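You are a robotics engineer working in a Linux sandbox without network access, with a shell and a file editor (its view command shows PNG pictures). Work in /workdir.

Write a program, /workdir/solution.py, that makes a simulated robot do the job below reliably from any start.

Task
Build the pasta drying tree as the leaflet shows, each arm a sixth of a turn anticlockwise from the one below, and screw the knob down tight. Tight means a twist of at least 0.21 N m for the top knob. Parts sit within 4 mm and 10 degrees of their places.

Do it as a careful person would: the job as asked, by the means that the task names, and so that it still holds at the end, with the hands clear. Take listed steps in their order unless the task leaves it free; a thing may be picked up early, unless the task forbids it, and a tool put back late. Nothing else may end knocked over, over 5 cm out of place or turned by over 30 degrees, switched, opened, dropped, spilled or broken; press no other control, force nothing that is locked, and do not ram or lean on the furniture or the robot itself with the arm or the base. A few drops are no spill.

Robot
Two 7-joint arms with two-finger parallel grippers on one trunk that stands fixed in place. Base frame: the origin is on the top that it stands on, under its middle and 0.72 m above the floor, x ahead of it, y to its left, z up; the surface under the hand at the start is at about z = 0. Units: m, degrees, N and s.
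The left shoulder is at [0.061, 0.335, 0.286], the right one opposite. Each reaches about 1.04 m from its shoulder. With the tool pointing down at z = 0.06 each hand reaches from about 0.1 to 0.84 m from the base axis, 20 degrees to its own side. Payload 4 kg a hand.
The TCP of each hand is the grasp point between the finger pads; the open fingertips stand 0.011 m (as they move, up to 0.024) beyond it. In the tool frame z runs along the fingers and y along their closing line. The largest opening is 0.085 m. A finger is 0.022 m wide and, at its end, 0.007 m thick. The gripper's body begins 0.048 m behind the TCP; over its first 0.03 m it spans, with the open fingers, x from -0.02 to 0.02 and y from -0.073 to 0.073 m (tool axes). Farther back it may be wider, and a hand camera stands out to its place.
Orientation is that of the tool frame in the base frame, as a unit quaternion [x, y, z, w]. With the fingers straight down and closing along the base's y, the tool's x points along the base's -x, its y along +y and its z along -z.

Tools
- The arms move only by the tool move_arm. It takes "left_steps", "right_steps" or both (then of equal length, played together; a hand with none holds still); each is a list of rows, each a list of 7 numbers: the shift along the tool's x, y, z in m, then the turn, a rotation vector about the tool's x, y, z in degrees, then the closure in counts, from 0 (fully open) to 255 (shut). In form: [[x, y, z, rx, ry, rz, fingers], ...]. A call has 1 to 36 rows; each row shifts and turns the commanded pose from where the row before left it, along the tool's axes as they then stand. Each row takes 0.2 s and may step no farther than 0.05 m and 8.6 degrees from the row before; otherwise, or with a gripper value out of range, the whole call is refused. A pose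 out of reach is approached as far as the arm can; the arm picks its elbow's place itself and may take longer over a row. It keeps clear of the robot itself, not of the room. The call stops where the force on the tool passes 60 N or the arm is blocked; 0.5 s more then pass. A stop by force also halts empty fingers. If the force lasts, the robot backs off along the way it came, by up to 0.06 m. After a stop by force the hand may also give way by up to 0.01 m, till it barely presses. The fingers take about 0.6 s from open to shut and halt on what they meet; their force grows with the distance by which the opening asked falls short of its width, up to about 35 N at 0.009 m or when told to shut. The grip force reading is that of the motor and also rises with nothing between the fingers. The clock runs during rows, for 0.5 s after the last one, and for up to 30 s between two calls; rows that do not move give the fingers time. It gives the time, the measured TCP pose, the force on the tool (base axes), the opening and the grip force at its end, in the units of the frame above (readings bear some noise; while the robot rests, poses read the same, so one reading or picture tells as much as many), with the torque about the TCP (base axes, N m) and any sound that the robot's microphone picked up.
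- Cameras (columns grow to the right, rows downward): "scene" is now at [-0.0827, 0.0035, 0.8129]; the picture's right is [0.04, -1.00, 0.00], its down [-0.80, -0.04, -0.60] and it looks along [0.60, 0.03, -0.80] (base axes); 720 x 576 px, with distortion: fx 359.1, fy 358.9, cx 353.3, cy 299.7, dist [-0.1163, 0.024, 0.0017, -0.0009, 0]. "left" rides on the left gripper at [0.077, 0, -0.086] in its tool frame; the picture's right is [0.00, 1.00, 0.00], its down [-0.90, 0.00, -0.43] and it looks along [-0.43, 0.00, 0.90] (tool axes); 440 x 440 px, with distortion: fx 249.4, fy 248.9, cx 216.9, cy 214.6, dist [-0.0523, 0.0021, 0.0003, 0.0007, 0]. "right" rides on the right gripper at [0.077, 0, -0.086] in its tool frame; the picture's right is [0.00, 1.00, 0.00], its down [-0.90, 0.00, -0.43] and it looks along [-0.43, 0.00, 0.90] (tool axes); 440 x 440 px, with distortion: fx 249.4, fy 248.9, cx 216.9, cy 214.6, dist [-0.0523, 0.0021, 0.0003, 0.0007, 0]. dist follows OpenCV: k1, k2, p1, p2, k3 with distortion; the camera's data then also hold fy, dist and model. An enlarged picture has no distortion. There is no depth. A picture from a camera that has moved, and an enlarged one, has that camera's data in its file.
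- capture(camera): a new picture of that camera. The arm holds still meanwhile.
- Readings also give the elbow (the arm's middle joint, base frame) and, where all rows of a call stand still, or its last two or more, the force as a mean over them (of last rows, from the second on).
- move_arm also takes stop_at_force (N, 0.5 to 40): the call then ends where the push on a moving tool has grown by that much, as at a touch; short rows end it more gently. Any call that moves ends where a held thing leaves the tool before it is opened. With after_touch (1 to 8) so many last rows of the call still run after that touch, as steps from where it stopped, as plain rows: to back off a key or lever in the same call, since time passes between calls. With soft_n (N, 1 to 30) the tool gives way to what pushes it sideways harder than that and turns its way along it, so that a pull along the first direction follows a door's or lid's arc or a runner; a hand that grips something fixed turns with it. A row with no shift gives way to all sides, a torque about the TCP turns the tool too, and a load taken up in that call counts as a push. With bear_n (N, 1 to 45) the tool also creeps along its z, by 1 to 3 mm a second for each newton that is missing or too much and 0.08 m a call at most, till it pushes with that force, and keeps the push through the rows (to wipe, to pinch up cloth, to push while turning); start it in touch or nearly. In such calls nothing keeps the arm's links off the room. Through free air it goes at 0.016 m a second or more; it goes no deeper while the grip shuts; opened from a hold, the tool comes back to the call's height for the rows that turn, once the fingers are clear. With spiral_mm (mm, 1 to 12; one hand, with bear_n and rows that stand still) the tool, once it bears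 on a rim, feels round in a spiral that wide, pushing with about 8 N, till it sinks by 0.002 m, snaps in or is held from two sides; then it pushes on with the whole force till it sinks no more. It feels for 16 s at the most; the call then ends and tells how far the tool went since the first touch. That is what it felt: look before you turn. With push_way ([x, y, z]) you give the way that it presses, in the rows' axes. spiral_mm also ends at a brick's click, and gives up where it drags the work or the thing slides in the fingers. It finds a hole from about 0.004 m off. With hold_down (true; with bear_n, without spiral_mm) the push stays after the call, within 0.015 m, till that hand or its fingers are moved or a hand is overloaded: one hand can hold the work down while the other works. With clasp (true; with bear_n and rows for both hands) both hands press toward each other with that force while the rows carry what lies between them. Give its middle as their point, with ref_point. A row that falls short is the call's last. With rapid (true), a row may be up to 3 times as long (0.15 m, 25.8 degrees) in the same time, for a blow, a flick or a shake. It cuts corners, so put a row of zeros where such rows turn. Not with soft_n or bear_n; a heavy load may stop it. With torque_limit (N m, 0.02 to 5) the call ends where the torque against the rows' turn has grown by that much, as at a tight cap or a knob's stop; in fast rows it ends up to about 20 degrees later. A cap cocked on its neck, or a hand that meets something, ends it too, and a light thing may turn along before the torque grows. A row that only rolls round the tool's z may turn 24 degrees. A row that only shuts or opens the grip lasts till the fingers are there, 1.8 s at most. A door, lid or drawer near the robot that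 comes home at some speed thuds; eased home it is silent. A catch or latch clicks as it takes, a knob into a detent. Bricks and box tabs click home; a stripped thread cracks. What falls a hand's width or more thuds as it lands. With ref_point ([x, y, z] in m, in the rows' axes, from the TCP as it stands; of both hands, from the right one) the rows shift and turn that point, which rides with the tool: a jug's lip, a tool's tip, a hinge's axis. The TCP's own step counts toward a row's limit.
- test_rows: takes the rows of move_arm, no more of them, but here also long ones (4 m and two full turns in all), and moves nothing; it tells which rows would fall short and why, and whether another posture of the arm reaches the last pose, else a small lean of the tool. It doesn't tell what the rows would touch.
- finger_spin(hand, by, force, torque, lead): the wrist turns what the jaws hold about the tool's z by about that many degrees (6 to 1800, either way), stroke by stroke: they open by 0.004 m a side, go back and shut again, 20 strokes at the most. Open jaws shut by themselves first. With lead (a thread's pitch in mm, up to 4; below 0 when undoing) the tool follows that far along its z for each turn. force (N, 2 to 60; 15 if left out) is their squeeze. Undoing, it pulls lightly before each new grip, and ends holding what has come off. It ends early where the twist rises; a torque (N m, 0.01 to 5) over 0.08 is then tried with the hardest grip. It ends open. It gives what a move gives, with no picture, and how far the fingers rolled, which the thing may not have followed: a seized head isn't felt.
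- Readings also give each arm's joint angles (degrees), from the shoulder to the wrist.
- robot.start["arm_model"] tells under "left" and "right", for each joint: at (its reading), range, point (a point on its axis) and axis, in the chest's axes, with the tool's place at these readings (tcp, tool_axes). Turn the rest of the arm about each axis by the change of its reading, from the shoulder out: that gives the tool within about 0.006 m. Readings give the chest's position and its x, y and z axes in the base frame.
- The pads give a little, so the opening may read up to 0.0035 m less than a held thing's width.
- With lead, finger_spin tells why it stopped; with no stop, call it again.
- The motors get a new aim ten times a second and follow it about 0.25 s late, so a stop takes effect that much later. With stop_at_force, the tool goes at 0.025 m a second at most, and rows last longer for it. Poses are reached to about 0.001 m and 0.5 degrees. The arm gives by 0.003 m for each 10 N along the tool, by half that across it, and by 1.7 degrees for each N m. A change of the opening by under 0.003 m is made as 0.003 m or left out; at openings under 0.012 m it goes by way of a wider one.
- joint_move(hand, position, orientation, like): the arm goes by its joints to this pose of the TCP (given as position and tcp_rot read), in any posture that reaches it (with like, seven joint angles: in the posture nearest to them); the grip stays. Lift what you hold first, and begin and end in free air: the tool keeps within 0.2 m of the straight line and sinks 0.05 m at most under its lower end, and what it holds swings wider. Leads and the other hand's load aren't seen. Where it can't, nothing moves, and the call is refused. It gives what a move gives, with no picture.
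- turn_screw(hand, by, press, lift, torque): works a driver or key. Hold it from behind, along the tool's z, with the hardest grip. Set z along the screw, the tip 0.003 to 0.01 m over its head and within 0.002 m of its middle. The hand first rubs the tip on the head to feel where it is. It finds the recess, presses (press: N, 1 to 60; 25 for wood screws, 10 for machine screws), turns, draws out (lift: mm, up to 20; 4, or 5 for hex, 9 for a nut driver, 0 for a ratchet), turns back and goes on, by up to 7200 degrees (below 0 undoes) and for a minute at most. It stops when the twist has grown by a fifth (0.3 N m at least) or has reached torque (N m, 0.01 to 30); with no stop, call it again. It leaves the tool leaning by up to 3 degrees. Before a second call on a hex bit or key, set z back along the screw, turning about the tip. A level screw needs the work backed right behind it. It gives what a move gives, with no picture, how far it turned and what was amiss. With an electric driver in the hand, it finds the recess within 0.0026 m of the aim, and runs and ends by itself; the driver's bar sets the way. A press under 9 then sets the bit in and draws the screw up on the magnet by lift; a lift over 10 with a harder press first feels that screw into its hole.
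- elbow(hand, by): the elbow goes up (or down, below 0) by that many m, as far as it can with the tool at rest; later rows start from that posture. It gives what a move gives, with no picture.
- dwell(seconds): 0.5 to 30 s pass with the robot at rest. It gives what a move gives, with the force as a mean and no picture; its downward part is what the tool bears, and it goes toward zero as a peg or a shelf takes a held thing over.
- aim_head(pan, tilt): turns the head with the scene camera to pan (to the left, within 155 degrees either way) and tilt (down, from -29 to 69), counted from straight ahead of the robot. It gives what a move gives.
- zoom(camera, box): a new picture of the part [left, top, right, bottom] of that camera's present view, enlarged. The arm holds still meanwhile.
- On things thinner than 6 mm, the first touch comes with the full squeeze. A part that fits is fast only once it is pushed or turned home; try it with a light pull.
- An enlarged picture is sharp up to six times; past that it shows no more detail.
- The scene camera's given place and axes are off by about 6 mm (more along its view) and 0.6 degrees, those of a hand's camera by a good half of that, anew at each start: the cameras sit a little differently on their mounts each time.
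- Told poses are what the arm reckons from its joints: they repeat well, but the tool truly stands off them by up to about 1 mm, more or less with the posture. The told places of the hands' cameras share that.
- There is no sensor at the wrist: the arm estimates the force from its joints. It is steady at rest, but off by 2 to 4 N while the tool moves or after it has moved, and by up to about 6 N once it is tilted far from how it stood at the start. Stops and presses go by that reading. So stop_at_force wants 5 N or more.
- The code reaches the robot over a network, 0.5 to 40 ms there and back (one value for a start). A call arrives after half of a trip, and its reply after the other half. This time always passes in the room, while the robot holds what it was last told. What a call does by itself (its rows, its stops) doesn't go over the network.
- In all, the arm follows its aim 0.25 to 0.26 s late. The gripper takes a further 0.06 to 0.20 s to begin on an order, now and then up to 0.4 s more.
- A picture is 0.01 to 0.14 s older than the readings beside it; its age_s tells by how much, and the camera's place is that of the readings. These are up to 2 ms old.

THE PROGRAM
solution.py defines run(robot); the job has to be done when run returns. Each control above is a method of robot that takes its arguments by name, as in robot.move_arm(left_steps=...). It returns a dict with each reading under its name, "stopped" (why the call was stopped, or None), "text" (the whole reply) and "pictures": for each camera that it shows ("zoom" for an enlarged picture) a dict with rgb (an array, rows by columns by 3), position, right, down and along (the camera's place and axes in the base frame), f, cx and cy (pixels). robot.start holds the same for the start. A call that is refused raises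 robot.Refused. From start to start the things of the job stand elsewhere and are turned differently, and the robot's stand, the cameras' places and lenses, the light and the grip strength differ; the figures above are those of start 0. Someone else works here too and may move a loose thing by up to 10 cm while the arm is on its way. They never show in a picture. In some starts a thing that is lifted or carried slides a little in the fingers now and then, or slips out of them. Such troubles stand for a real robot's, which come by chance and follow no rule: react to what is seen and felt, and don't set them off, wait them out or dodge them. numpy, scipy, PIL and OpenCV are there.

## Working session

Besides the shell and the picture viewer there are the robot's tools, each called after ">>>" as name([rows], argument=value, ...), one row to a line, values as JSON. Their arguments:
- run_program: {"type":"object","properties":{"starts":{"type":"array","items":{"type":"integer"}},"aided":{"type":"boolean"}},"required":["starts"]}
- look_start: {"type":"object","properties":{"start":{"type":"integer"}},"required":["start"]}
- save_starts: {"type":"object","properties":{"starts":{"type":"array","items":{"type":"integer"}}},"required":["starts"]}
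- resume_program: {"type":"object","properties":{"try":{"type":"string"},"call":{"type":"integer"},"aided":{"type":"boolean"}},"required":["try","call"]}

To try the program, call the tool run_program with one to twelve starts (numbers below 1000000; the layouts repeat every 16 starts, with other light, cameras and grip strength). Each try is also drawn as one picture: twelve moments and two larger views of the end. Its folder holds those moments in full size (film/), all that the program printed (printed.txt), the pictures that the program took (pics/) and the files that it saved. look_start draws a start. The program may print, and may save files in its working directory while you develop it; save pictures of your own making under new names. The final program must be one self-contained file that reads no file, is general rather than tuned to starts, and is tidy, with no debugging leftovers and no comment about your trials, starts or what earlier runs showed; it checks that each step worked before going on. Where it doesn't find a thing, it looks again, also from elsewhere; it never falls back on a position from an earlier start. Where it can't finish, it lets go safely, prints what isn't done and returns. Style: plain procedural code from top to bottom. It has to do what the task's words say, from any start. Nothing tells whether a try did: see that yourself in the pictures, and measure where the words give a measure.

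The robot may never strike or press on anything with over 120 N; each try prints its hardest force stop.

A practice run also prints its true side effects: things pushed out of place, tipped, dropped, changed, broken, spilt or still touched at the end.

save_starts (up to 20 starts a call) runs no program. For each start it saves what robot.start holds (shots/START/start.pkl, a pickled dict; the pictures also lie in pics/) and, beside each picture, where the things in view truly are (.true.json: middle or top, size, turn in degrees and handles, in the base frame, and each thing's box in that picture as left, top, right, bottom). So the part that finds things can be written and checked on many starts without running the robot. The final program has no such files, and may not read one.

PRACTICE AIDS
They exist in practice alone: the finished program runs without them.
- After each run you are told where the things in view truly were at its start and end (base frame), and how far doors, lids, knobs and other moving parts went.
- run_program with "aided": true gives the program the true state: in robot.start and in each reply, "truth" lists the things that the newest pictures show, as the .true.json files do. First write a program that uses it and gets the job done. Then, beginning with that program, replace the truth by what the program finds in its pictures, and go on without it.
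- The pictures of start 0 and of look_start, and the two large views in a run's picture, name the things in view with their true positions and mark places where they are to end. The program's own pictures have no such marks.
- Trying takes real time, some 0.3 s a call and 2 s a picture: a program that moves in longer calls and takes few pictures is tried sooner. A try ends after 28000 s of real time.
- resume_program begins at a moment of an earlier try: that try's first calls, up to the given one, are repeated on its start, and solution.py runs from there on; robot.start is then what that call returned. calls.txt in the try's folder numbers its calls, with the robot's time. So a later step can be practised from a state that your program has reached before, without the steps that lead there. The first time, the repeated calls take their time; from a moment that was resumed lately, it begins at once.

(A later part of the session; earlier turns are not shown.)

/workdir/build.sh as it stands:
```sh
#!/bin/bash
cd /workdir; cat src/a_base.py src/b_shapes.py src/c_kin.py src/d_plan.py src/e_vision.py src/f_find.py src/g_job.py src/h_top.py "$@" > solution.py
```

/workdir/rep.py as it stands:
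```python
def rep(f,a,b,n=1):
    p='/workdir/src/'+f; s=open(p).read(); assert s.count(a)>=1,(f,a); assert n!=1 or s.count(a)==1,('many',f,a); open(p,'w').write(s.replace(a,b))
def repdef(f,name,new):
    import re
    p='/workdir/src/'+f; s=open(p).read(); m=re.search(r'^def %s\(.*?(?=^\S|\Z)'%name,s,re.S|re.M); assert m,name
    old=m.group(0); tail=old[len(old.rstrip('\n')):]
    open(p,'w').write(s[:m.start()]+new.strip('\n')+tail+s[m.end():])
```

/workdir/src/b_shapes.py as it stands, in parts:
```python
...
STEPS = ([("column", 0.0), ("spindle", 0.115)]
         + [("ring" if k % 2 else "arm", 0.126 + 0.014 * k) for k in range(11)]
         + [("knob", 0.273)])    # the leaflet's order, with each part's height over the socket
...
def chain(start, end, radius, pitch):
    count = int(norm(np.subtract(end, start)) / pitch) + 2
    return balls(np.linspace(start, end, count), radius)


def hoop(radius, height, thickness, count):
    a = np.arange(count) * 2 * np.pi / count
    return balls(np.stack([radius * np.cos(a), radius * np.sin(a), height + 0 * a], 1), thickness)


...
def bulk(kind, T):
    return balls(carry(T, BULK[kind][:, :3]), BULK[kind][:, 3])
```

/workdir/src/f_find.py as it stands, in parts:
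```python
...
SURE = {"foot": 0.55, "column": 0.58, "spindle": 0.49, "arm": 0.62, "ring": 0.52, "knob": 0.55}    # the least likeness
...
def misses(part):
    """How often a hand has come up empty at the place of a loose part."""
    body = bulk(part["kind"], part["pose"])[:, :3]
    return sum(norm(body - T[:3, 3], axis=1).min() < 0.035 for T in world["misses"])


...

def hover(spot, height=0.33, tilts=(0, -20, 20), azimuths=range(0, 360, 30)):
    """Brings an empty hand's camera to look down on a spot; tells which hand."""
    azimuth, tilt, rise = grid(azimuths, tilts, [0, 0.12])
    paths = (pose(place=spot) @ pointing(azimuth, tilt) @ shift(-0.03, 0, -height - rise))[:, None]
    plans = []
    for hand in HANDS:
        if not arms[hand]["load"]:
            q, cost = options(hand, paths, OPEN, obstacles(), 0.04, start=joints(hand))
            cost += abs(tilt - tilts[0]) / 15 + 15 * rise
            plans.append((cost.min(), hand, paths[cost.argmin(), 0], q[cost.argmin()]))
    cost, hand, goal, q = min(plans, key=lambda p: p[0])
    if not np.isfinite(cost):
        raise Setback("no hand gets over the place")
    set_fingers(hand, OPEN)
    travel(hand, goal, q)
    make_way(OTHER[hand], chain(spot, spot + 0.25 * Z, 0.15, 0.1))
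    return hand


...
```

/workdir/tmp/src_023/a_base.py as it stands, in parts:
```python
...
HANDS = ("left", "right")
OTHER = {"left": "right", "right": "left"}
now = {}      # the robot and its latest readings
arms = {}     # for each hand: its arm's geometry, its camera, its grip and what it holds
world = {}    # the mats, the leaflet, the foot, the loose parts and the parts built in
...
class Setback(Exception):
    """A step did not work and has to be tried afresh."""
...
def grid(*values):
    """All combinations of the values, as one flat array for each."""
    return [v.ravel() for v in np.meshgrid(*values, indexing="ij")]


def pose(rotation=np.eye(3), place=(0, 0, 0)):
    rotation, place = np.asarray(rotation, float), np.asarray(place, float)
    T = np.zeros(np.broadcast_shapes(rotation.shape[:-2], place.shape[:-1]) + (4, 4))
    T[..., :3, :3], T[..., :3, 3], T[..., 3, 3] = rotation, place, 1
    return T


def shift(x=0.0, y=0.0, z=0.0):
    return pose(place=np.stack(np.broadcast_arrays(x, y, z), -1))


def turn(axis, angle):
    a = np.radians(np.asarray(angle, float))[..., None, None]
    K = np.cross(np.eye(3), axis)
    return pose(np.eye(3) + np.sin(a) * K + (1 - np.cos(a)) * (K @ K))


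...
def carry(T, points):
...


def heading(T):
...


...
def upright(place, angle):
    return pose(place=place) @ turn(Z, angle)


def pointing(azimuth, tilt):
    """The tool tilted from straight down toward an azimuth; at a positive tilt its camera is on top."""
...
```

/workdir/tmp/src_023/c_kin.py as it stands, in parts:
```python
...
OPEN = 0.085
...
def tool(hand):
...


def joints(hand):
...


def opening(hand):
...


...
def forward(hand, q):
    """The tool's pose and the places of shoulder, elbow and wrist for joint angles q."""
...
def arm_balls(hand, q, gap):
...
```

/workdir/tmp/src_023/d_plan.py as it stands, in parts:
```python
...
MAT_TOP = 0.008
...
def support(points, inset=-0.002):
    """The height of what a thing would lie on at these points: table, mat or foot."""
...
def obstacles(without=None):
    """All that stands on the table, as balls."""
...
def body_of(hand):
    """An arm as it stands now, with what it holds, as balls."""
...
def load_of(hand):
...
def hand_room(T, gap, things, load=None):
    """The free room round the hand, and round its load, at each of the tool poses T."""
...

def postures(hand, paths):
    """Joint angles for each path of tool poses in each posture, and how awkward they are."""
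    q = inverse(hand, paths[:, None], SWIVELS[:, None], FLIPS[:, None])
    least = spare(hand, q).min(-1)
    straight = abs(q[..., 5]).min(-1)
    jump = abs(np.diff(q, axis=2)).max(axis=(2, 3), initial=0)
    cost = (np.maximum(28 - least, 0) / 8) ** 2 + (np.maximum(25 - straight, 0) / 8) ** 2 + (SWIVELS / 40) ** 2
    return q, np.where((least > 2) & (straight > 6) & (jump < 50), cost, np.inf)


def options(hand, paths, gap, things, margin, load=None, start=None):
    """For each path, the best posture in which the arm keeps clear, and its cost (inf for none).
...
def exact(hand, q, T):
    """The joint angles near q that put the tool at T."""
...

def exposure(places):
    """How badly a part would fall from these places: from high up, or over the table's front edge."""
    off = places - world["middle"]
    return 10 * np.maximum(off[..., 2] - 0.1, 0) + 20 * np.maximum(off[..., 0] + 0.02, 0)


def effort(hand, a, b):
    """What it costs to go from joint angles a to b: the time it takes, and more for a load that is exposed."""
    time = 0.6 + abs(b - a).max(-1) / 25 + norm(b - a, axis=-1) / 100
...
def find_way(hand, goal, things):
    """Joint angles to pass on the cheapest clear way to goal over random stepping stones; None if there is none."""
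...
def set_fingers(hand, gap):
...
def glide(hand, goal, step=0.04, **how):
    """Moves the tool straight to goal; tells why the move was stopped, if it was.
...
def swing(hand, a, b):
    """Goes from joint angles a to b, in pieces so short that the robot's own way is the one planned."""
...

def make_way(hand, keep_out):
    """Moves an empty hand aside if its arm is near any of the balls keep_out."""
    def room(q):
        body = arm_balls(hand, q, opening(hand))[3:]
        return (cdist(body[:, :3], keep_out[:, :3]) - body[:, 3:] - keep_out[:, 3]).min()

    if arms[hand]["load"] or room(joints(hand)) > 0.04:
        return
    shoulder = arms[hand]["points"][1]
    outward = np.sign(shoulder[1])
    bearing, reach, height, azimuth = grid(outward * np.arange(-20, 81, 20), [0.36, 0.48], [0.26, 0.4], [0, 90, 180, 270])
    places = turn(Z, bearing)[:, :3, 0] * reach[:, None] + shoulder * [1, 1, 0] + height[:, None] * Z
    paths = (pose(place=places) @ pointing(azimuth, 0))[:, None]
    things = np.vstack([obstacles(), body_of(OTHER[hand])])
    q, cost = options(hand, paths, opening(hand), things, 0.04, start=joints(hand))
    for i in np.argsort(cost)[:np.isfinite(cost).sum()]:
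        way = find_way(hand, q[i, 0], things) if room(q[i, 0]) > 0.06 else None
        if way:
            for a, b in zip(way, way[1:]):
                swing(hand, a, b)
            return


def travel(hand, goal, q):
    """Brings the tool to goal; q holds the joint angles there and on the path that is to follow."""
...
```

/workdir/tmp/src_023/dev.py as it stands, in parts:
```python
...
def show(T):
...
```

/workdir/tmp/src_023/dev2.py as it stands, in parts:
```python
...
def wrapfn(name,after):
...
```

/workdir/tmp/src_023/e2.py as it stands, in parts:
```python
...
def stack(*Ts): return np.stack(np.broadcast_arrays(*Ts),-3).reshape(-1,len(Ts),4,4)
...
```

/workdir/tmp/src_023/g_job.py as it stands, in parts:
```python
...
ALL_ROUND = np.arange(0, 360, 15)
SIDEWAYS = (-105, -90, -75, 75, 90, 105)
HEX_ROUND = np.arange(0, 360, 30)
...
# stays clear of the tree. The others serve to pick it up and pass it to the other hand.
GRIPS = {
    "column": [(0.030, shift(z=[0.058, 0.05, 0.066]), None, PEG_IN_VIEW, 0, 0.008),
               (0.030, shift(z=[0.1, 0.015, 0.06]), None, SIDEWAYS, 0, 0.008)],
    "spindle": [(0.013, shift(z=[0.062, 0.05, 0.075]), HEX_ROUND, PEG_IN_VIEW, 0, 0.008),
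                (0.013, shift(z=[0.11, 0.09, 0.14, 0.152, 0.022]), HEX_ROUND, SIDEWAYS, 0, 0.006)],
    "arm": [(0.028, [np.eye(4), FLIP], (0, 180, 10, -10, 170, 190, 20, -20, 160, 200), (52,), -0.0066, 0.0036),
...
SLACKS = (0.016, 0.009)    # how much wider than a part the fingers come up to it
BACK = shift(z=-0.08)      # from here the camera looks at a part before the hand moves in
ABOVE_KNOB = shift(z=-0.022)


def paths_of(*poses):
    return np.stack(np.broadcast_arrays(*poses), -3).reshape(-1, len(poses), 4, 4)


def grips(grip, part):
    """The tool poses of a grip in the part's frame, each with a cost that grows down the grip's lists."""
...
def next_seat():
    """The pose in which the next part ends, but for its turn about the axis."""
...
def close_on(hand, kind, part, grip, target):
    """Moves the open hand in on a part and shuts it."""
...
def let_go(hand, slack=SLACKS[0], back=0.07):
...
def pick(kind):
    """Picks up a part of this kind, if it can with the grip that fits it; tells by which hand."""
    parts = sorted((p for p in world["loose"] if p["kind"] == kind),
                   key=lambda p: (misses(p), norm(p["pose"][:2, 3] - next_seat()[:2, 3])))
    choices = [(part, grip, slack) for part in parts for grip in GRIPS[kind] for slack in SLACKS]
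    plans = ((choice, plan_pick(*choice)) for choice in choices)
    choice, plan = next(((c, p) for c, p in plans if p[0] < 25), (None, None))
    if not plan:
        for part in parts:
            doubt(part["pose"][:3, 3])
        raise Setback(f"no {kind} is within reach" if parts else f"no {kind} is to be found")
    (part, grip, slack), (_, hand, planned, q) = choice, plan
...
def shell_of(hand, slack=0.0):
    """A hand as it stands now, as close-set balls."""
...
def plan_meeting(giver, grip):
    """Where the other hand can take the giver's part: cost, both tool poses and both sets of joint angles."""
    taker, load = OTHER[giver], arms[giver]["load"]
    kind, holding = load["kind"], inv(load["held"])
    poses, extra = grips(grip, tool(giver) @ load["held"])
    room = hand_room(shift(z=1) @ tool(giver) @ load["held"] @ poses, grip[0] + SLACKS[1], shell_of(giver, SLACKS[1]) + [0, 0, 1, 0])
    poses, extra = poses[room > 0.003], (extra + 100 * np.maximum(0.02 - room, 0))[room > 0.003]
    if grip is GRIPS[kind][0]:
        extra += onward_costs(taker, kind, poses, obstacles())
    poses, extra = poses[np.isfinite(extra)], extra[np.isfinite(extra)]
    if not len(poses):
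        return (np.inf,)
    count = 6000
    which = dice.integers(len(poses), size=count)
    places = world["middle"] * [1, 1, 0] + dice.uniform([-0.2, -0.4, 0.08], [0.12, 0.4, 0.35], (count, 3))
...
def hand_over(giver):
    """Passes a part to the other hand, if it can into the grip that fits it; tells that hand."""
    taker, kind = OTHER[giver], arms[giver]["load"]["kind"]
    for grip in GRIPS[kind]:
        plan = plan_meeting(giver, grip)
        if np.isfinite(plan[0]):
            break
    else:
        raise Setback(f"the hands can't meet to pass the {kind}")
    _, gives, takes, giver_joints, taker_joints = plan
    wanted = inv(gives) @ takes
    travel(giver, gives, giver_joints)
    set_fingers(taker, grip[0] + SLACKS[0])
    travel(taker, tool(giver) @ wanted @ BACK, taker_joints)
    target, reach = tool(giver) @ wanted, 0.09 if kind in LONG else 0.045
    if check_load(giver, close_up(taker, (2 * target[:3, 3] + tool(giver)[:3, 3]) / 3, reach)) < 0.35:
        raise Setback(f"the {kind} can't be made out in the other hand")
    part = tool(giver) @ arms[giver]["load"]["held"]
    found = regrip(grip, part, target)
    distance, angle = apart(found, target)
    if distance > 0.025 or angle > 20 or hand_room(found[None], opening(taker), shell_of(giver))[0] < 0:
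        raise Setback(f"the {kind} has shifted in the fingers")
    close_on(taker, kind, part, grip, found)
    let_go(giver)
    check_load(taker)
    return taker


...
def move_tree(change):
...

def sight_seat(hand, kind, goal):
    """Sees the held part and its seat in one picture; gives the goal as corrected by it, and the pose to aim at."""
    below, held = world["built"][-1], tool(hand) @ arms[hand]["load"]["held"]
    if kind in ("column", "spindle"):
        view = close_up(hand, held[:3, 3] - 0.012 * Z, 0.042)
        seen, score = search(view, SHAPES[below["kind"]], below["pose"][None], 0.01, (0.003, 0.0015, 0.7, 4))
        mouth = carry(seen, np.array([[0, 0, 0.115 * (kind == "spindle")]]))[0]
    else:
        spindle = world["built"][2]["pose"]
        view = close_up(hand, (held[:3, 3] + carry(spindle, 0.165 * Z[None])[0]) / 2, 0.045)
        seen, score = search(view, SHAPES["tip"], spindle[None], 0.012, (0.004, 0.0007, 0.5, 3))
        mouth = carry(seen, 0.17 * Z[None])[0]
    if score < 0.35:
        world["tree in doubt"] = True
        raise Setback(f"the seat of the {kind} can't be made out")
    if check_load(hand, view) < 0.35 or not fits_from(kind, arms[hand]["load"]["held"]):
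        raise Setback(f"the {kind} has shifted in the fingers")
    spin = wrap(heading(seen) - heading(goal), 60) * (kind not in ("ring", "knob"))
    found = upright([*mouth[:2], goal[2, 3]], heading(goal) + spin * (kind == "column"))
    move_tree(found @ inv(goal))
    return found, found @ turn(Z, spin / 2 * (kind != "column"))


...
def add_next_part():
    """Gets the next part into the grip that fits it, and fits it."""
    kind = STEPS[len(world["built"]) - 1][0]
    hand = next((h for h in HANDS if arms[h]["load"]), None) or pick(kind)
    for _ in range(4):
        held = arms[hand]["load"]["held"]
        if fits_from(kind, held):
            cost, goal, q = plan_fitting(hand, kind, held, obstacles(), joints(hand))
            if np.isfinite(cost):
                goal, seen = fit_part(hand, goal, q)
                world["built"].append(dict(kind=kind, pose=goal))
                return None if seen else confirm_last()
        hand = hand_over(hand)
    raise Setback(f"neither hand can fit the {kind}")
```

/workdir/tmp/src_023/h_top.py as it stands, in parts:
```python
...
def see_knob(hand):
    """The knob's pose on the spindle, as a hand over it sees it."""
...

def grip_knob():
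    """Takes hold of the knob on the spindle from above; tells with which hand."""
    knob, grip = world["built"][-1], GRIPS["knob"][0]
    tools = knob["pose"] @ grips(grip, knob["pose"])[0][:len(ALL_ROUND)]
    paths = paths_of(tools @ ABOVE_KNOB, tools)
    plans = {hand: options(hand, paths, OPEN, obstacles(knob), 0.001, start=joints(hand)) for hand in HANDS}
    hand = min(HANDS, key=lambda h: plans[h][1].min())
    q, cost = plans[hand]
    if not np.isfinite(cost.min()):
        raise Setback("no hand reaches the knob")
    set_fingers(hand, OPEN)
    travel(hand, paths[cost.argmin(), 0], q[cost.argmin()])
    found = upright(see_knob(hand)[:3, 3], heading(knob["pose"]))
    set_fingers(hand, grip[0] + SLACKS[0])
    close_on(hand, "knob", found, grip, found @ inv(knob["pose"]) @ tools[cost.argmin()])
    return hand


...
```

```bash
cd /workdir && python3 - <<'E'
from rep import *
repdef('d_plan.py','exposure','''
def exposure(places):
    """How badly a part would fall from these places: from high up, near the table's edges, or near the leaflet."""
    off, local = places - world["middle"], (places - world["leaflet"][:3, 3]) @ world["leaflet"][:3, :2]
    from_leaflet = np.maximum(local[..., 0] - 0.0965, abs(local[..., 1]) - 0.21)
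    return (10 * np.maximum(off[..., 2] - 0.1, 0) + 20 * np.maximum(off[..., 0] + 0.02, 0)
            + 20 * np.maximum(abs(off[..., 1]) - 0.45, 0) + 12 * np.clip(0.1 - from_leaflet, 0, 0.15))
''')
repdef('d_plan.py','make_way','''
def make_way(hand, keep_out):
    """Moves a hand aside if its arm is near any of the balls keep_out."""
    def room(q):
        body = arm_balls(hand, q, opening(hand))[3:]
        return (cdist(body[:, :3], keep_out[:, :3]) - body[:, 3:] - keep_out[:, 3]).min()

    if room(joints(hand)) > 0.04:
        return
    shoulder, loaded = arms[hand]["points"][1], bool(arms[hand]["load"])
    bearing, reach, height, azimuth = grid(np.sign(shoulder[1]) * np.arange(-20, 81, 20), [0.36, 0.48],
                                           [0.16, 0.26] if loaded else [0.26, 0.4], [0, 90, 180, 270])
    places = turn(Z, bearing)[:, :3, 0] * reach[:, None] + shoulder * [1, 1, 0] + height[:, None] * Z
    paths = (pose(place=places) @ pointing(azimuth, 0))[:, None]
    things = np.vstack([obstacles(), body_of(OTHER[hand])])
    q, cost = options(hand, paths, opening(hand), things, 0.04, load_of(hand), joints(hand))
    cost += 3 * loaded * exposure(places)
    for i in np.argsort(cost)[:np.isfinite(cost).sum()]:
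        way = find_way(hand, q[i, 0], things) if room(q[i, 0]) > 0.06 else None
        if way:
            for a, b in zip(way, way[1:]):
                swing(hand, a, b)
            return
''')
repdef('d_plan.py','travel','''
def travel(hand, goal, q, meeting=False):
    """Brings the tool to goal; q holds the joint angles there and on the path that is to follow.

    The other arm makes way, unless the hands are to meet.
    """
    target = exact(hand, q[0], goal)
    if not meeting:
        way = find_way(hand, target, obstacles()) or [target]
        swept = [x for a, b in zip(way, way[1:]) for x in np.linspace(a, b, 6)] + list(q)
        keep_out = [arm_balls(hand, x, opening(hand))[3:] for x in swept]
        load = arms[hand]["load"]
        if load:
            keep_out += [bulk(load["kind"], forward(hand, x)[0] @ load["held"]) for x in swept]
        make_way(OTHER[hand], np.vstack(keep_out))
    way = find_way(hand, target, np.vstack([obstacles(), body_of(OTHER[hand])]))
    if not way:
        raise Setback("no clear way for the arm")
    for a, b in zip(way, way[1:]):
        swing(hand, a, b)


def send_a_hand(paths, gap, things, margin, extra=0.0):
    """Sends the empty hand that does best on one of the paths to its first pose; gives that hand and path."""
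    best = (np.inf,)
    for hand in HANDS:
        if not arms[hand]["load"]:
            q, cost = options(hand, paths, gap, things, margin, start=joints(hand))
            cost += extra
            if cost.min() < best[0]:
                best = (cost.min(), hand, paths[cost.argmin()], q[cost.argmin()])
    if not np.isfinite(best[0]):
        raise Setback("no free hand gets to the place")
    _, hand, path, q = best
    set_fingers(hand, gap)
    travel(hand, path[0], q)
    return hand, path
''')
repdef('f_find.py','hover','''
def hover(spot, height=0.33, tilts=(0, -20, 20), azimuths=range(0, 360, 30)):
    """Brings an empty hand's camera to look down on a spot; tells which hand."""
    azimuth, tilt, rise = grid(azimuths, tilts, [0, 0.12])
    paths = paths_of(pose(place=spot) @ pointing(azimuth, tilt) @ shift(-0.03, 0, -height - rise))
    hand, _ = send_a_hand(paths, OPEN, obstacles(), 0.04, abs(tilt - tilts[0]) / 15 + 15 * rise)
    make_way(OTHER[hand], chain(spot, spot + 0.25 * Z, 0.15, 0.1))
    return hand
''')
rep('g_job.py','''def paths_of(*poses):
    return np.stack(np.broadcast_arrays(*poses), -3).reshape(-1, len(poses), 4, 4)


''','')
rep('d_plan.py','''def postures(hand, paths):''','''def paths_of(*poses):
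    return np.stack(np.broadcast_arrays(*poses), -3).reshape(-1, len(poses), 4, 4)


def postures(hand, paths):''')
rep('d_plan.py','paths = (pose(place=places) @ pointing(azimuth, 0))[:, None]','paths = paths_of(pose(place=places) @ pointing(azimuth, 0))')
rep('g_job.py','travel(taker, tool(giver) @ wanted @ BACK, taker_joints)','travel(taker, tool(giver) @ wanted @ BACK, taker_joints, meeting=True)')
rep('g_job.py','''(0.013, shift(z=[0.11, 0.09, 0.14, 0.152, 0.022]), HEX_ROUND, SIDEWAYS, 0, 0.006)],''','''(0.013, shift(z=[0.11, 0.09, 0.14, 0.152, 0.022]), None, SIDEWAYS, 0, 0.006)],''')
rep('g_job.py','''GRIPS = {
''','''GRIPS = {
    "foot": [(0.038, shift(z=[-0.01]), None, (0, 25, 45), 0, 0.006)],
''')
rep('g_job.py','''                   key=lambda p: (misses(p), norm(p["pose"][:2, 3] - next_seat()[:2, 3])))''','''                   key=lambda p: (misses(p), p["score"] < SURE[kind], norm(p["pose"][:2, 3] - next_seat()[:2, 3])))''')
rep('g_job.py','''def sight_seat(hand, kind, goal):''','''def remoteness(places):
    """How far places are from the nearer shoulder."""
    return cdist(places[:, :2], [arm["points"][1, :2] for arm in arms.values()]).min(1)


def draw_foot_in():
    """Slides the foot a little toward the robot, by the shortest free way that brings the whole tree within reach."""
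    foot, grip = world["built"][0], GRIPS["foot"][0]
    way, length = grid(np.arange(90, 271, 10), np.arange(0.02, 0.121, 0.01))
    moves = turn(Z, way)[:, :3, 0] * length[:, None]
    rim = carry(foot["pose"], hoop(0.08, -0.04, 0, 48)[:, :3])
    swept, things = np.concatenate([rim + share * moves[:, None] for share in (0.5, 1)], 1), obstacles(foot)
    blocked = [(support(points) == MAT_TOP).any() or (cdist(points, things[:, :3]) < things[:, 3]).any() for points in swept]
    cost = length + 10 * np.maximum(remoteness(foot["pose"][:3, 3] + moves) - FARTHEST + 0.015, 0) + 10 * np.array(blocked)
    if cost.min() > 1:
        raise Setback("the foot is too far off and hemmed in")
    poses, extra = grips(grip, foot["pose"])
    tools, move = foot["pose"] @ poses, pose(place=moves[cost.argmin()])
    paths = paths_of(tools @ BACK, tools, move @ tools, move @ tools @ BACK)
    hand, path = send_a_hand(paths, grip[0] + 0.025, things, 0.001, extra)
    close_on(hand, "foot", foot["pose"], grip, path[1])
    glide(hand, path[2], step=0.01)
    move_tree(shift(*(tool(hand) - path[1])[:2, 3]))
    let_go(hand)


def sight_seat(hand, kind, goal):''')
rep('g_job.py','''ABOVE_KNOB = shift(z=-0.022)
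''','''ABOVE_KNOB = shift(z=-0.022)
FARTHEST = 0.605           # up to this far from a shoulder, a drying arm can be fitted whichever way it points
''')
rep('g_job.py','''    kind = STEPS[len(world["built"]) - 1][0]
    hand = next(''','''    kind = STEPS[len(world["built"]) - 1][0]
    if remoteness(next_seat()[None, :3, 3])[0] > FARTHEST and world["setbacks"] < 6:
        return draw_foot_in()
    hand = next(''')
repdef('h_top.py','grip_knob','''
def grip_knob():
    """Takes hold of the knob on the spindle from above; tells with which hand."""
    knob, grip = world["built"][-1], GRIPS["knob"][0]
    tools = knob["pose"] @ grips(grip, knob["pose"])[0][:len(ALL_ROUND)]
    hand, path = send_a_hand(paths_of(tools @ ABOVE_KNOB, tools), OPEN, obstacles(knob), 0.001)
    found = upright(see_knob(hand)[:3, 3], heading(knob["pose"]))
    set_fingers(hand, grip[0] + SLACKS[0])
    close_on(hand, "knob", found, grip, found @ inv(knob["pose"]) @ path[1])
    return hand
''')
E
cat > src/dev4.py <<'E'

# ======== test of drawing the foot in
FARTHEST = 0.53
wrapfn('draw_foot_in', lambda r: 'foot now %s F %s' % (show(world['built'][0]['pose']), now['readings']['left_force']))
E
./build.sh && python3 chk.py | grep -v -e shadow -e 'unused local'; cat chk.py | head -40
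```

```text
unused set()
long lines [1376, 1501, 1523, 1651]
import symtable,builtins,sys,re
src=open('solution.py').read()
top=symtable.symtable(src,'s','exec')
G={s.get_name() for s in top.get_symbols() if s.is_assigned() or s.is_imported() or s.is_namespace()}
used=set()
def walk(t):
    for s in t.get_symbols():
        if s.is_referenced() and (s.is_global() or t is top):
            used.add(s.get_name())
            if s.get_name() not in G and not hasattr(builtins,s.get_name()): print('undefined',s.get_name(),'in',t.get_name())
        if t is not top and t.get_type()=='function' and s.is_local() and s.is_assigned() and not s.is_referenced() and s.get_name()!='_' and not any(s.get_name() in [x.get_name() for x in c.get_symbols()] for c in t.get_children()): print('unused local',s.get_name(),'in',t.get_name())
        if t is not top and s.is_local() and s.get_name() in G: print('shadow',s.get_name(),'in',t.get_name())
    for c in t.get_children(): walk(c)
walk(top)
print('unused',G-used-{'run'})
print('long lines',[i+1 for i,l in enumerate(src.split('\n')) if len(l)>125])
for m in re.finditer(r'(\n+)# -----',src):
    if len(m.group(1))!=3: print('blank lines before section at',src[:m.end()].count('\n')+1,len(m.group(1)))
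```

```bash
cd /workdir && python3 - <<'E'
from rep import *
rep('g_job.py','''        return draw_foot_in()
''','''        draw_foot_in()
''')
E
cat > src/dev4.py <<'E'

# ======== test of drawing the foot in
wrapfn('draw_foot_in', lambda r: 'foot now %s F %s' % (show(world['built'][0]['pose']), now['readings']['left_force']))
_sight4 = sight_seat
def sight_seat(hand, kind, goal):
    global FARTHEST
    if FARTHEST > 0.6:
        FARTHEST = remoteness(next_seat()[None, :3, 3])[0] - 0.025
        raise Setback('injected: foot too far')
    return _sight4(hand, kind, goal)
E
./build.sh src/dev.py src/dev2.py src/dev4.py; for l in 1376 1501 1523 1651; do sed -n ${l}p solution.py; done; rm -f resume.txt
```

```text
        extra += 5 * np.exp(-norm((tools - T)[:, :3, :3], axis=(1, 2)) ** 2 - (norm((tools - T)[:, :3, 3], axis=1) / 0.03) ** 2)
        q, cost = options(hand, paths, opening(hand) + SLACKS[0], things, 0.0, start=joints(hand)) if free.any() else (0, [np.inf])
    room = hand_room(shift(z=1) @ tool(giver) @ load["held"] @ poses, grip[0] + SLACKS[1], shell_of(giver, SLACKS[1]) + [0, 0, 1, 0])
    walls = [(T @ turn(Z, angle) @ shift(radius, 0, height - drop))[:, :3, 3] for radius, drop in ((0.0125, 0), (0.014, 0.014))]
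```

>>> run_program(starts=[59,62,63,58])

```text
start 59: the program ran to its end; ended at 215 s after 149 calls; force stops 0; side effects: pt arm4 is still touched; picture: runs/024_start59/film.png
truly, at the start (base frame, m): pasta tree foot middle [0.491, -0.023, 0.027], turned 93.0 degrees; wooden column middle [0.468, 0.191, 0.023], turned 91.0 degrees; hex spindle middle [0.462, 0.26, 0.022], turned 91.0 degrees; drying arm middle [0.491, -0.449, 0.015], turned -177.0 degrees; spacer ring middle [0.591, 0.399, 0.015], turned 129.0 degrees; drying arm middle [0.455, -0.408, 0.015], turned 3.0 degrees; spacer ring middle [0.609, 0.351, 0.012], turned -155.0 degrees; drying arm middle [0.487, -0.363, 0.015], turned -177.0 degrees; spacer ring middle [0.577, 0.15, 0.012], turned -18.0 degrees; drying arm middle [0.45, -0.322, 0.015], turned 3.0 degrees; spacer ring middle [0.476, 0.42, 0.013], turned -164.0 degrees; drying arm middle [0.482, -0.277, 0.015], turned -177.0 degrees; spacer ring middle [0.535, 0.407, 0.015], turned -167.0 degrees; drying arm middle [0.446, -0.236, 0.015], turned 3.0 degrees; top knob middle [0.341, 0.347, 0.027], turned 60.0 degrees; arm board middle [0.468, -0.343, 0.004], turned 93.0 degrees
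truly, at the end (base frame, m): pasta tree foot middle [0.462, -0.047, 0.027], turned 93.0 degrees; wooden column middle [0.462, -0.048, 0.098], turned 153.0 degrees; hex spindle middle [0.462, -0.048, 0.243], turned 154.0 degrees; drying arm middle [0.491, -0.449, 0.015], turned -177.0 degrees; spacer ring middle [0.591, 0.4, 0.015], turned 129.0 degrees; drying arm middle [0.455, -0.408, 0.015], turned 3.0 degrees; spacer ring middle [0.609, 0.351, 0.012], turned -156.0 degrees; drying arm middle [0.487, -0.363, 0.015], turned -177.0 degrees; spacer ring middle [0.462, -0.048, 0.194], turned -40.0 degrees; drying arm middle [0.45, -0.322, 0.015], turned 3.0 degrees; spacer ring middle [0.476, 0.422, 0.013], turned -162.0 degrees; drying arm middle [0.276, -0.472, 0.141], turned -91.0 degrees; spacer ring middle [0.535, 0.408, 0.015], turned -167.0 degrees; drying arm middle [0.467, -0.12, 0.174], turned -86.0 degrees; top knob middle [0.341, 0.348, 0.027], turned 60.0 degrees; arm board middle [0.468, -0.343, 0.004], turned 93.0 degrees
Setback: injected: foot too far.
, line 2014, in run
    else: _run(Proxy(robot))
          ~~~~^^^^^^^^^^^^^^
  File "solution.py", line 1912, in run
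    persist(add_next_part if len(world["built"]) <= len(STEPS) else screw_knob)
    ~~~~~~~^^^^^^^^^^^^^^^^^^^^^^^^^^^^^^^^^^^^^^^^^^^^^^^^^^^^^^^^^^^^^^^^^^^^
  File "solution.py", line 1883, in persist
    return step()
  File "solution.py", line 1981, in g
    try: r=f(*a,**k)
           ~^^^^^^^^
  File "solution.py", line 1738, in add_next_part
    hand = hand_over(hand)
  File "solution.py", line 1981, in g
    try: r=f(*a,**k)
           ~^^^^^^^^
  File "solution.py", line 1567, in hand_over
    travel(taker, tool(giver) @ wanted @ BACK, taker_joints, meeting=True)
    ~~~~~~^^^^^^^^^^^^^^^^^^^^^^^^^^^^^^^^^^^^^^^^^^^^^^^^^^^^^^^^^^^^^^^^
  File "solution.py", line 1985, in g
    t=after(r,*a,**k)
TypeError: <lambda>() got an unexpected keyword argument 'meeting'

start 62: the program ran to its end; ended at 213 s after 149 calls; force stops 0; side effects: pt arm4 is still touched; picture: runs/024_start62/film.png
truly, at the start (base frame, m): pasta tree foot middle [0.59, 0.147, 0.027], turned 160.0 degrees; wooden column middle [0.53, 0.346, 0.023], turned 90.0 degrees; hex spindle middle [0.525, 0.415, 0.022], turned 90.0 degrees; drying arm middle [0.535, -0.31, 0.015], turned 175.0 degrees; spacer ring middle [0.661, 0.321, 0.015], turned 72.0 degrees; drying arm middle [0.505, -0.264, 0.015], turned -5.0 degrees; spacer ring middle [0.378, 0.387, 0.012], turned -48.0 degrees; drying arm middle [0.543, -0.225, 0.015], turned 175.0 degrees; spacer ring middle [0.61, 0.301, 0.012], turned -20.0 degrees; drying arm middle [0.514, -0.179, 0.015], turned -5.0 degrees; spacer ring middle [0.495, 0.55, 0.015], turned 10.0 degrees; drying arm middle [0.552, -0.139, 0.015], turned 175.0 degrees; spacer ring middle [0.375, 0.582, 0.007], turned -83.0 degrees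; drying arm middle [0.522, -0.093, 0.015], turned -5.0 degrees; top knob middle [0.68, 0.586, 0.019], turned 2.0 degrees; spindle board middle [0.525, 0.44, 0.012], turned 90.0 degrees
truly, at the end (base frame, m): pasta tree foot middle [0.556, 0.152, 0.027], turned 159.0 degrees; wooden column middle [0.556, 0.152, 0.098], turned -140.0 degrees; hex spindle middle [0.555, 0.152, 0.243], turned -141.0 degrees; drying arm middle [0.535, -0.31, 0.015], turned 175.0 degrees; spacer ring middle [0.661, 0.319, 0.015], turned 72.0 degrees; drying arm middle [0.505, -0.264, 0.015], turned -5.0 degrees; spacer ring middle [0.378, 0.386, 0.012], turned -50.0 degrees; drying arm middle [0.543, -0.225, 0.015], turned 175.0 degrees; spacer ring middle [0.556, 0.152, 0.194], turned -22.0 degrees; drying arm middle [0.514, -0.179, 0.015], turned -5.0 degrees; spacer ring middle [0.495, 0.548, 0.015], turned 10.0 degrees; drying arm middle [0.512, -0.1, 0.293], turned -88.0 degrees; spacer ring middle [0.375, 0.582, 0.007], turned -83.0 degrees; drying arm middle [0.567, 0.08, 0.174], turned -81.0 degrees; top knob middle [0.68, 0.586, 0.019], turned 2.0 degrees; arm board middle [0.529, -0.202, 0.004], turned 85.0 degrees
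Setback: injected: foot too far.
, line 2014, in run
    else: _run(Proxy(robot))
          ~~~~^^^^^^^^^^^^^^
  File "solution.py", line 1912, in run
    persist(add_next_part if len(world["built"]) <= len(STEPS) else screw_knob)
    ~~~~~~~^^^^^^^^^^^^^^^^^^^^^^^^^^^^^^^^^^^^^^^^^^^^^^^^^^^^^^^^^^^^^^^^^^^^
  File "solution.py", line 1883, in persist
    return step()
  File "solution.py", line 1981, in g
    try: r=f(*a,**k)
           ~^^^^^^^^
  File "solution.py", line 1738, in add_next_part
    hand = hand_over(hand)
  File "solution.py", line 1981, in g
    try: r=f(*a,**k)
           ~^^^^^^^^
  File "solution.py", line 1567, in hand_over
    travel(taker, tool(giver) @ wanted @ BACK, taker_joints, meeting=True)
    ~~~~~~^^^^^^^^^^^^^^^^^^^^^^^^^^^^^^^^^^^^^^^^^^^^^^^^^^^^^^^^^^^^^^^^
  File "solution.py", line 1985, in g
    t=after(r,*a,**k)
TypeError: <lambda>() got an unexpected keyword argument 'meeting'

start 63: the program ran to its end; ended at 312 s after 208 calls; force stops 0; side effects: pt arm3 is still touched; picture: runs/024_start63/film.png
truly, at the start (base frame, m): pasta tree foot middle [0.456, 0.115, 0.027], turned 86.0 degrees; wooden column middle [0.454, 0.313, 0.023], turned 85.0 degrees; hex spindle middle [0.456, 0.382, 0.022], turned 85.0 degrees; drying arm middle [0.544, -0.388, 0.01], turned 0.0 degrees; spacer ring middle [0.578, 0.321, 0.015], turned -32.0 degrees; drying arm middle [0.495, -0.315, 0.015], turned 2.0 degrees; spacer ring middle [0.572, 0.243, 0.007], turned 31.0 degrees; drying arm middle [0.527, -0.272, 0.015], turned -178.0 degrees; spacer ring middle [0.395, 0.516, 0.015], turned 12.0 degrees; drying arm middle [0.492, -0.23, 0.015], turned 2.0 degrees; spacer ring middle [0.508, 0.483, 0.015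], turned 128.0 degrees; drying arm middle [0.634, -0.096, 0.012], turned 78.0 degrees; spacer ring middle [0.559, 0.516, 0.015], turned -161.0 degrees; drying arm middle [0.49, -0.144, 0.015], turned 2.0 degrees; top knob middle [0.593, 0.416, 0.027], turned 4.0 degrees; arm board middle [0.51, -0.251, 0.004], turned 92.0 degrees
truly, at the end (base frame, m): pasta tree foot middle [0.428, 0.127, 0.027], turned 88.0 degrees; wooden column middle [0.428, 0.126, 0.098], turned 148.0 degrees; hex spindle middle [0.43, 0.126, 0.243], turned -152.0 degrees; drying arm middle [0.544, -0.388, 0.01], turned 0.0 degrees; spacer ring middle [0.43, 0.126, 0.223], turned -46.0 degrees; drying arm middle [0.495, -0.315, 0.015], turned 2.0 degrees; spacer ring middle [0.429, 0.126, 0.194], turned -13.0 degrees; drying arm middle [0.527, -0.272, 0.015], turned -178.0 degrees; spacer ring middle [0.395, 0.515, 0.015], turned 12.0 degrees; drying arm middle [0.509, -0.288, 0.275], turned 55.0 degrees; spacer ring middle [0.508, 0.482, 0.015], turned 128.0 degrees; drying arm middle [0.494, 0.161, 0.201], turned 28.0 degrees; spacer ring middle [0.559, 0.515, 0.015], turned -161.0 degrees; drying arm middle [0.491, 0.088, 0.174], turned -31.0 degrees; top knob middle [0.592, 0.416, 0.027], turned 4.0 degrees; arm board middle [0.51, -0.251, 0.004], turned 92.0 degrees
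Setback: injected: foot too far.
, line 2014, in run
    else: _run(Proxy(robot))
          ~~~~^^^^^^^^^^^^^^
  File "solution.py", line 1912, in run
    persist(add_next_part if len(world["built"]) <= len(STEPS) else screw_knob)
    ~~~~~~~^^^^^^^^^^^^^^^^^^^^^^^^^^^^^^^^^^^^^^^^^^^^^^^^^^^^^^^^^^^^^^^^^^^^
  File "solution.py", line 1883, in persist
    return step()
  File "solution.py", line 1981, in g
    try: r=f(*a,**k)
           ~^^^^^^^^
  File "solution.py", line 1738, in add_next_part
    hand = hand_over(hand)
  File "solution.py", line 1981, in g
    try: r=f(*a,**k)
           ~^^^^^^^^
  File "solution.py", line 1567, in hand_over
    travel(taker, tool(giver) @ wanted @ BACK, taker_joints, meeting=True)
    ~~~~~~^^^^^^^^^^^^^^^^^^^^^^^^^^^^^^^^^^^^^^^^^^^^^^^^^^^^^^^^^^^^^^^^
  File "solution.py", line 1985, in g
    t=after(r,*a,**k)
TypeError: <lambda>() got an unexpected keyword argument 'meeting'

start 58: the program ran to its end; ended at 168 s after 123 calls; force stops 0; side effects: pt arm5 is still touched; picture: runs/024_start58/film.png
truly, at the start (base frame, m): pasta tree foot middle [0.577, 0.098, 0.027], turned 80.0 degrees; wooden column middle [0.53, 0.346, 0.023], turned 90.0 degrees; hex spindle middle [0.524, 0.415, 0.022], turned 90.0 degrees; drying arm middle [0.589, -0.285, 0.015], turned -179.0 degrees; spacer ring middle [0.59, 0.294, 0.007], turned 31.0 degrees; drying arm middle [0.554, -0.242, 0.015], turned 1.0 degrees; spacer ring middle [0.501, 0.577, 0.012], turned -62.0 degrees; drying arm middle [0.587, -0.199, 0.015], turned -179.0 degrees; spacer ring middle [0.656, 0.409, 0.015], turned 13.0 degrees; drying arm middle [0.552, -0.156, 0.015], turned 1.0 degrees; spacer ring middle [0.368, 0.409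, 0.007], turned -32.0 degrees; drying arm middle [0.585, -0.113, 0.015], turned -179.0 degrees; spacer ring middle [0.67, 0.484, 0.013], turned 67.0 degrees; drying arm middle [0.55, -0.07, 0.015], turned 1.0 degrees; top knob middle [0.373, 0.575, 0.019], turned 109.0 degrees; spindle board middle [0.525, 0.44, 0.012], turned 90.0 degrees
truly, at the end (base frame, m): pasta tree foot middle [0.547, 0.103, 0.027], turned 79.0 degrees; wooden column middle [0.547, 0.103, 0.098], turned -159.0 degrees; hex spindle middle [0.547, 0.103, 0.243], turned -157.0 degrees; drying arm middle [0.589, -0.285, 0.015], turned -179.0 degrees; spacer ring middle [0.59, 0.294, 0.007], turned 31.0 degrees; drying arm middle [0.554, -0.242, 0.015], turned 1.0 degrees; spacer ring middle [0.501, 0.578, 0.012], turned -64.0 degrees; drying arm middle [0.587, -0.199, 0.015], turned -179.0 degrees; spacer ring middle [0.656, 0.409, 0.015], turned 13.0 degrees; drying arm middle [0.552, -0.156, 0.015], turned 1.0 degrees; spacer ring middle [0.368, 0.409, 0.007], turned -32.0 degrees; drying arm middle [0.585, -0.113, 0.015], turned -179.0 degrees; spacer ring middle [0.671, 0.484, 0.013], turned 67.0 degrees; drying arm middle [0.519, -0.289, 0.166], turned -45.0 degrees; top knob middle [0.373, 0.575, 0.019], turned 109.0 degrees; arm board middle [0.569, -0.178, 0.004], turned 91.0 degrees
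Setback: injected: foot too far.
, line 2014, in run
    else: _run(Proxy(robot))
          ~~~~^^^^^^^^^^^^^^
  File "solution.py", line 1912, in run
    persist(add_next_part if len(world["built"]) <= len(STEPS) else screw_knob)
    ~~~~~~~^^^^^^^^^^^^^^^^^^^^^^^^^^^^^^^^^^^^^^^^^^^^^^^^^^^^^^^^^^^^^^^^^^^^
  File "solution.py", line 1883, in persist
    return step()
  File "solution.py", line 1981, in g
    try: r=f(*a,**k)
           ~^^^^^^^^
  File "solution.py", line 1738, in add_next_part
    hand = hand_over(hand)
  File "solution.py", line 1981, in g
    try: r=f(*a,**k)
           ~^^^^^^^^
  File "solution.py", line 1567, in hand_over
    travel(taker, tool(giver) @ wanted @ BACK, taker_joints, meeting=True)
    ~~~~~~^^^^^^^^^^^^^^^^^^^^^^^^^^^^^^^^^^^^^^^^^^^^^^^^^^^^^^^^^^^^^^^^
  File "solution.py", line 1985, in g
    t=after(r,*a,**k)
TypeError: <lambda>() got an unexpected keyword argument 'meeting'
```

```bash
cd /workdir && python3 - <<'E'
from rep import *
rep('dev2.py','''        t=after(r,*a,**k)
''','''        try: t=after(r,*a,**k)
        except Exception as e: t=None if name=='travel' else 'wrapper failed %r'%e
''')
rep('g_job.py','''        extra += 5 * np.exp(-norm((tools - T)[:, :3, :3], axis=(1, 2)) ** 2 - (norm((tools - T)[:, :3, 3], axis=1) / 0.03) ** 2)
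''','''        extra += 5 * np.exp(-norm((tools - T) * [1, 1, 1, 33], axis=(1, 2)) ** 2)
''')
rep('g_job.py','''        q, cost = options(hand, paths, opening(hand) + SLACKS[0], things, 0.0, start=joints(hand)) if free.any() else (0, [np.inf])
        if np.isfinite(min(cost)):
            path = paths[np.argmin(cost)]
            travel(hand, path[0], q[np.argmin(cost)])
''','''        if not free.any():
            continue
        q, cost = options(hand, paths, opening(hand) + SLACKS[0], things, 0.0, start=joints(hand))
        if np.isfinite(cost.min()):
            path = paths[cost.argmin()]
            travel(hand, path[0], q[cost.argmin()])
''')
rep('g_job.py','''    poses, extra = grips(grip, tool(giver) @ load["held"])
    room = hand_room(shift(z=1) @ tool(giver) @ load["held"] @ poses, grip[0] + SLACKS[1], shell_of(giver, SLACKS[1]) + [0, 0, 1, 0])
''','''    part = tool(giver) @ load["held"]
    poses, extra = grips(grip, part)
    room = hand_room(shift(z=1) @ part @ poses, grip[0] + SLACKS[1], shell_of(giver, SLACKS[1]) + [0, 0, 1, 0])
''')
rep('g_job.py','''    walls = [(T @ turn(Z, angle) @ shift(radius, 0, height - drop))[:, :3, 3] for radius, drop in ((0.0125, 0), (0.014, 0.014))]
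''','''    walls = [(T @ turn(Z, angle) @ shift(radius, 0, height + z))[:, :3, 3] for radius, z in ((0.0125, 0), (0.014, -0.014))]
''')
E
./build.sh && python3 chk.py | grep -v -e shadow -e 'unused local'; ./build.sh src/dev.py src/dev2.py; grep -h -A3 -B3 draw_foot runs/024_start{59,62}/trace.txt | cut -c1-150; grep -c . runs/024*/trace.txt; grep -h '!!' runs/024*/trace.txt
```

```text
unused set()
long lines []
[53 65] !! fit_part injected: foot too far
[55 67] survey done
[62 79] close_on right foot grip 0 gap 0.0380 toolz [-0.23  0.36 -0.91] F [1.5, 0.3, -0.9]
[65 83] draw_foot_in foot now [462.6 -47.8  53. ] lean 0.0 head 32.4 F [0.2, -1.8, 0.1]
[70 92] check_load #34 left 0.72 [-13.4   8.9  53.4] lean 102.3 head 146.5
[70 92] sight_seat #34 column tip 0.88 moved [-0.3 -0.3  0. ] lean 0.0 head 0.7 aim 0.0
[74 96] lower left rest -0.4 gap 0.0296 F [0.7, 1.6, 3.8] 
--
[47 52] !! fit_part injected: foot too far
[49 55] survey done
[56 70] close_on right foot grip 0 gap 0.0368 toolz [-0.29  0.64 -0.71] F [4.5, 1.6, -0.9]
[59 74] draw_foot_in foot now [554.4 157.2  53. ] lean 0.0 head 39.2 F [-1.4, -0.5, -0.3]
[64 85] check_load #29 left 0.81 [-13.6   9.1  54.1] lean 101.8 head 147.2
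[64 85] sight_seat #29 column tip 0.79 moved [ 2.8 -5.1  0. ] lean 0.0 head -0.4 aim 0.0
[67 88] lower left rest -0.2 gap 0.0295 F [0.7, 1.8, 4.1] 
runs/024_start58/trace.txt:56
runs/024_start59/trace.txt:62
runs/024_start62/trace.txt:58
runs/024_start63/trace.txt:79
[64 76] !! fit_part injected: foot too far
[53 65] !! fit_part injected: foot too far
[47 52] !! fit_part injected: foot too far
[51 62] !! fit_part injected: foot too far
```

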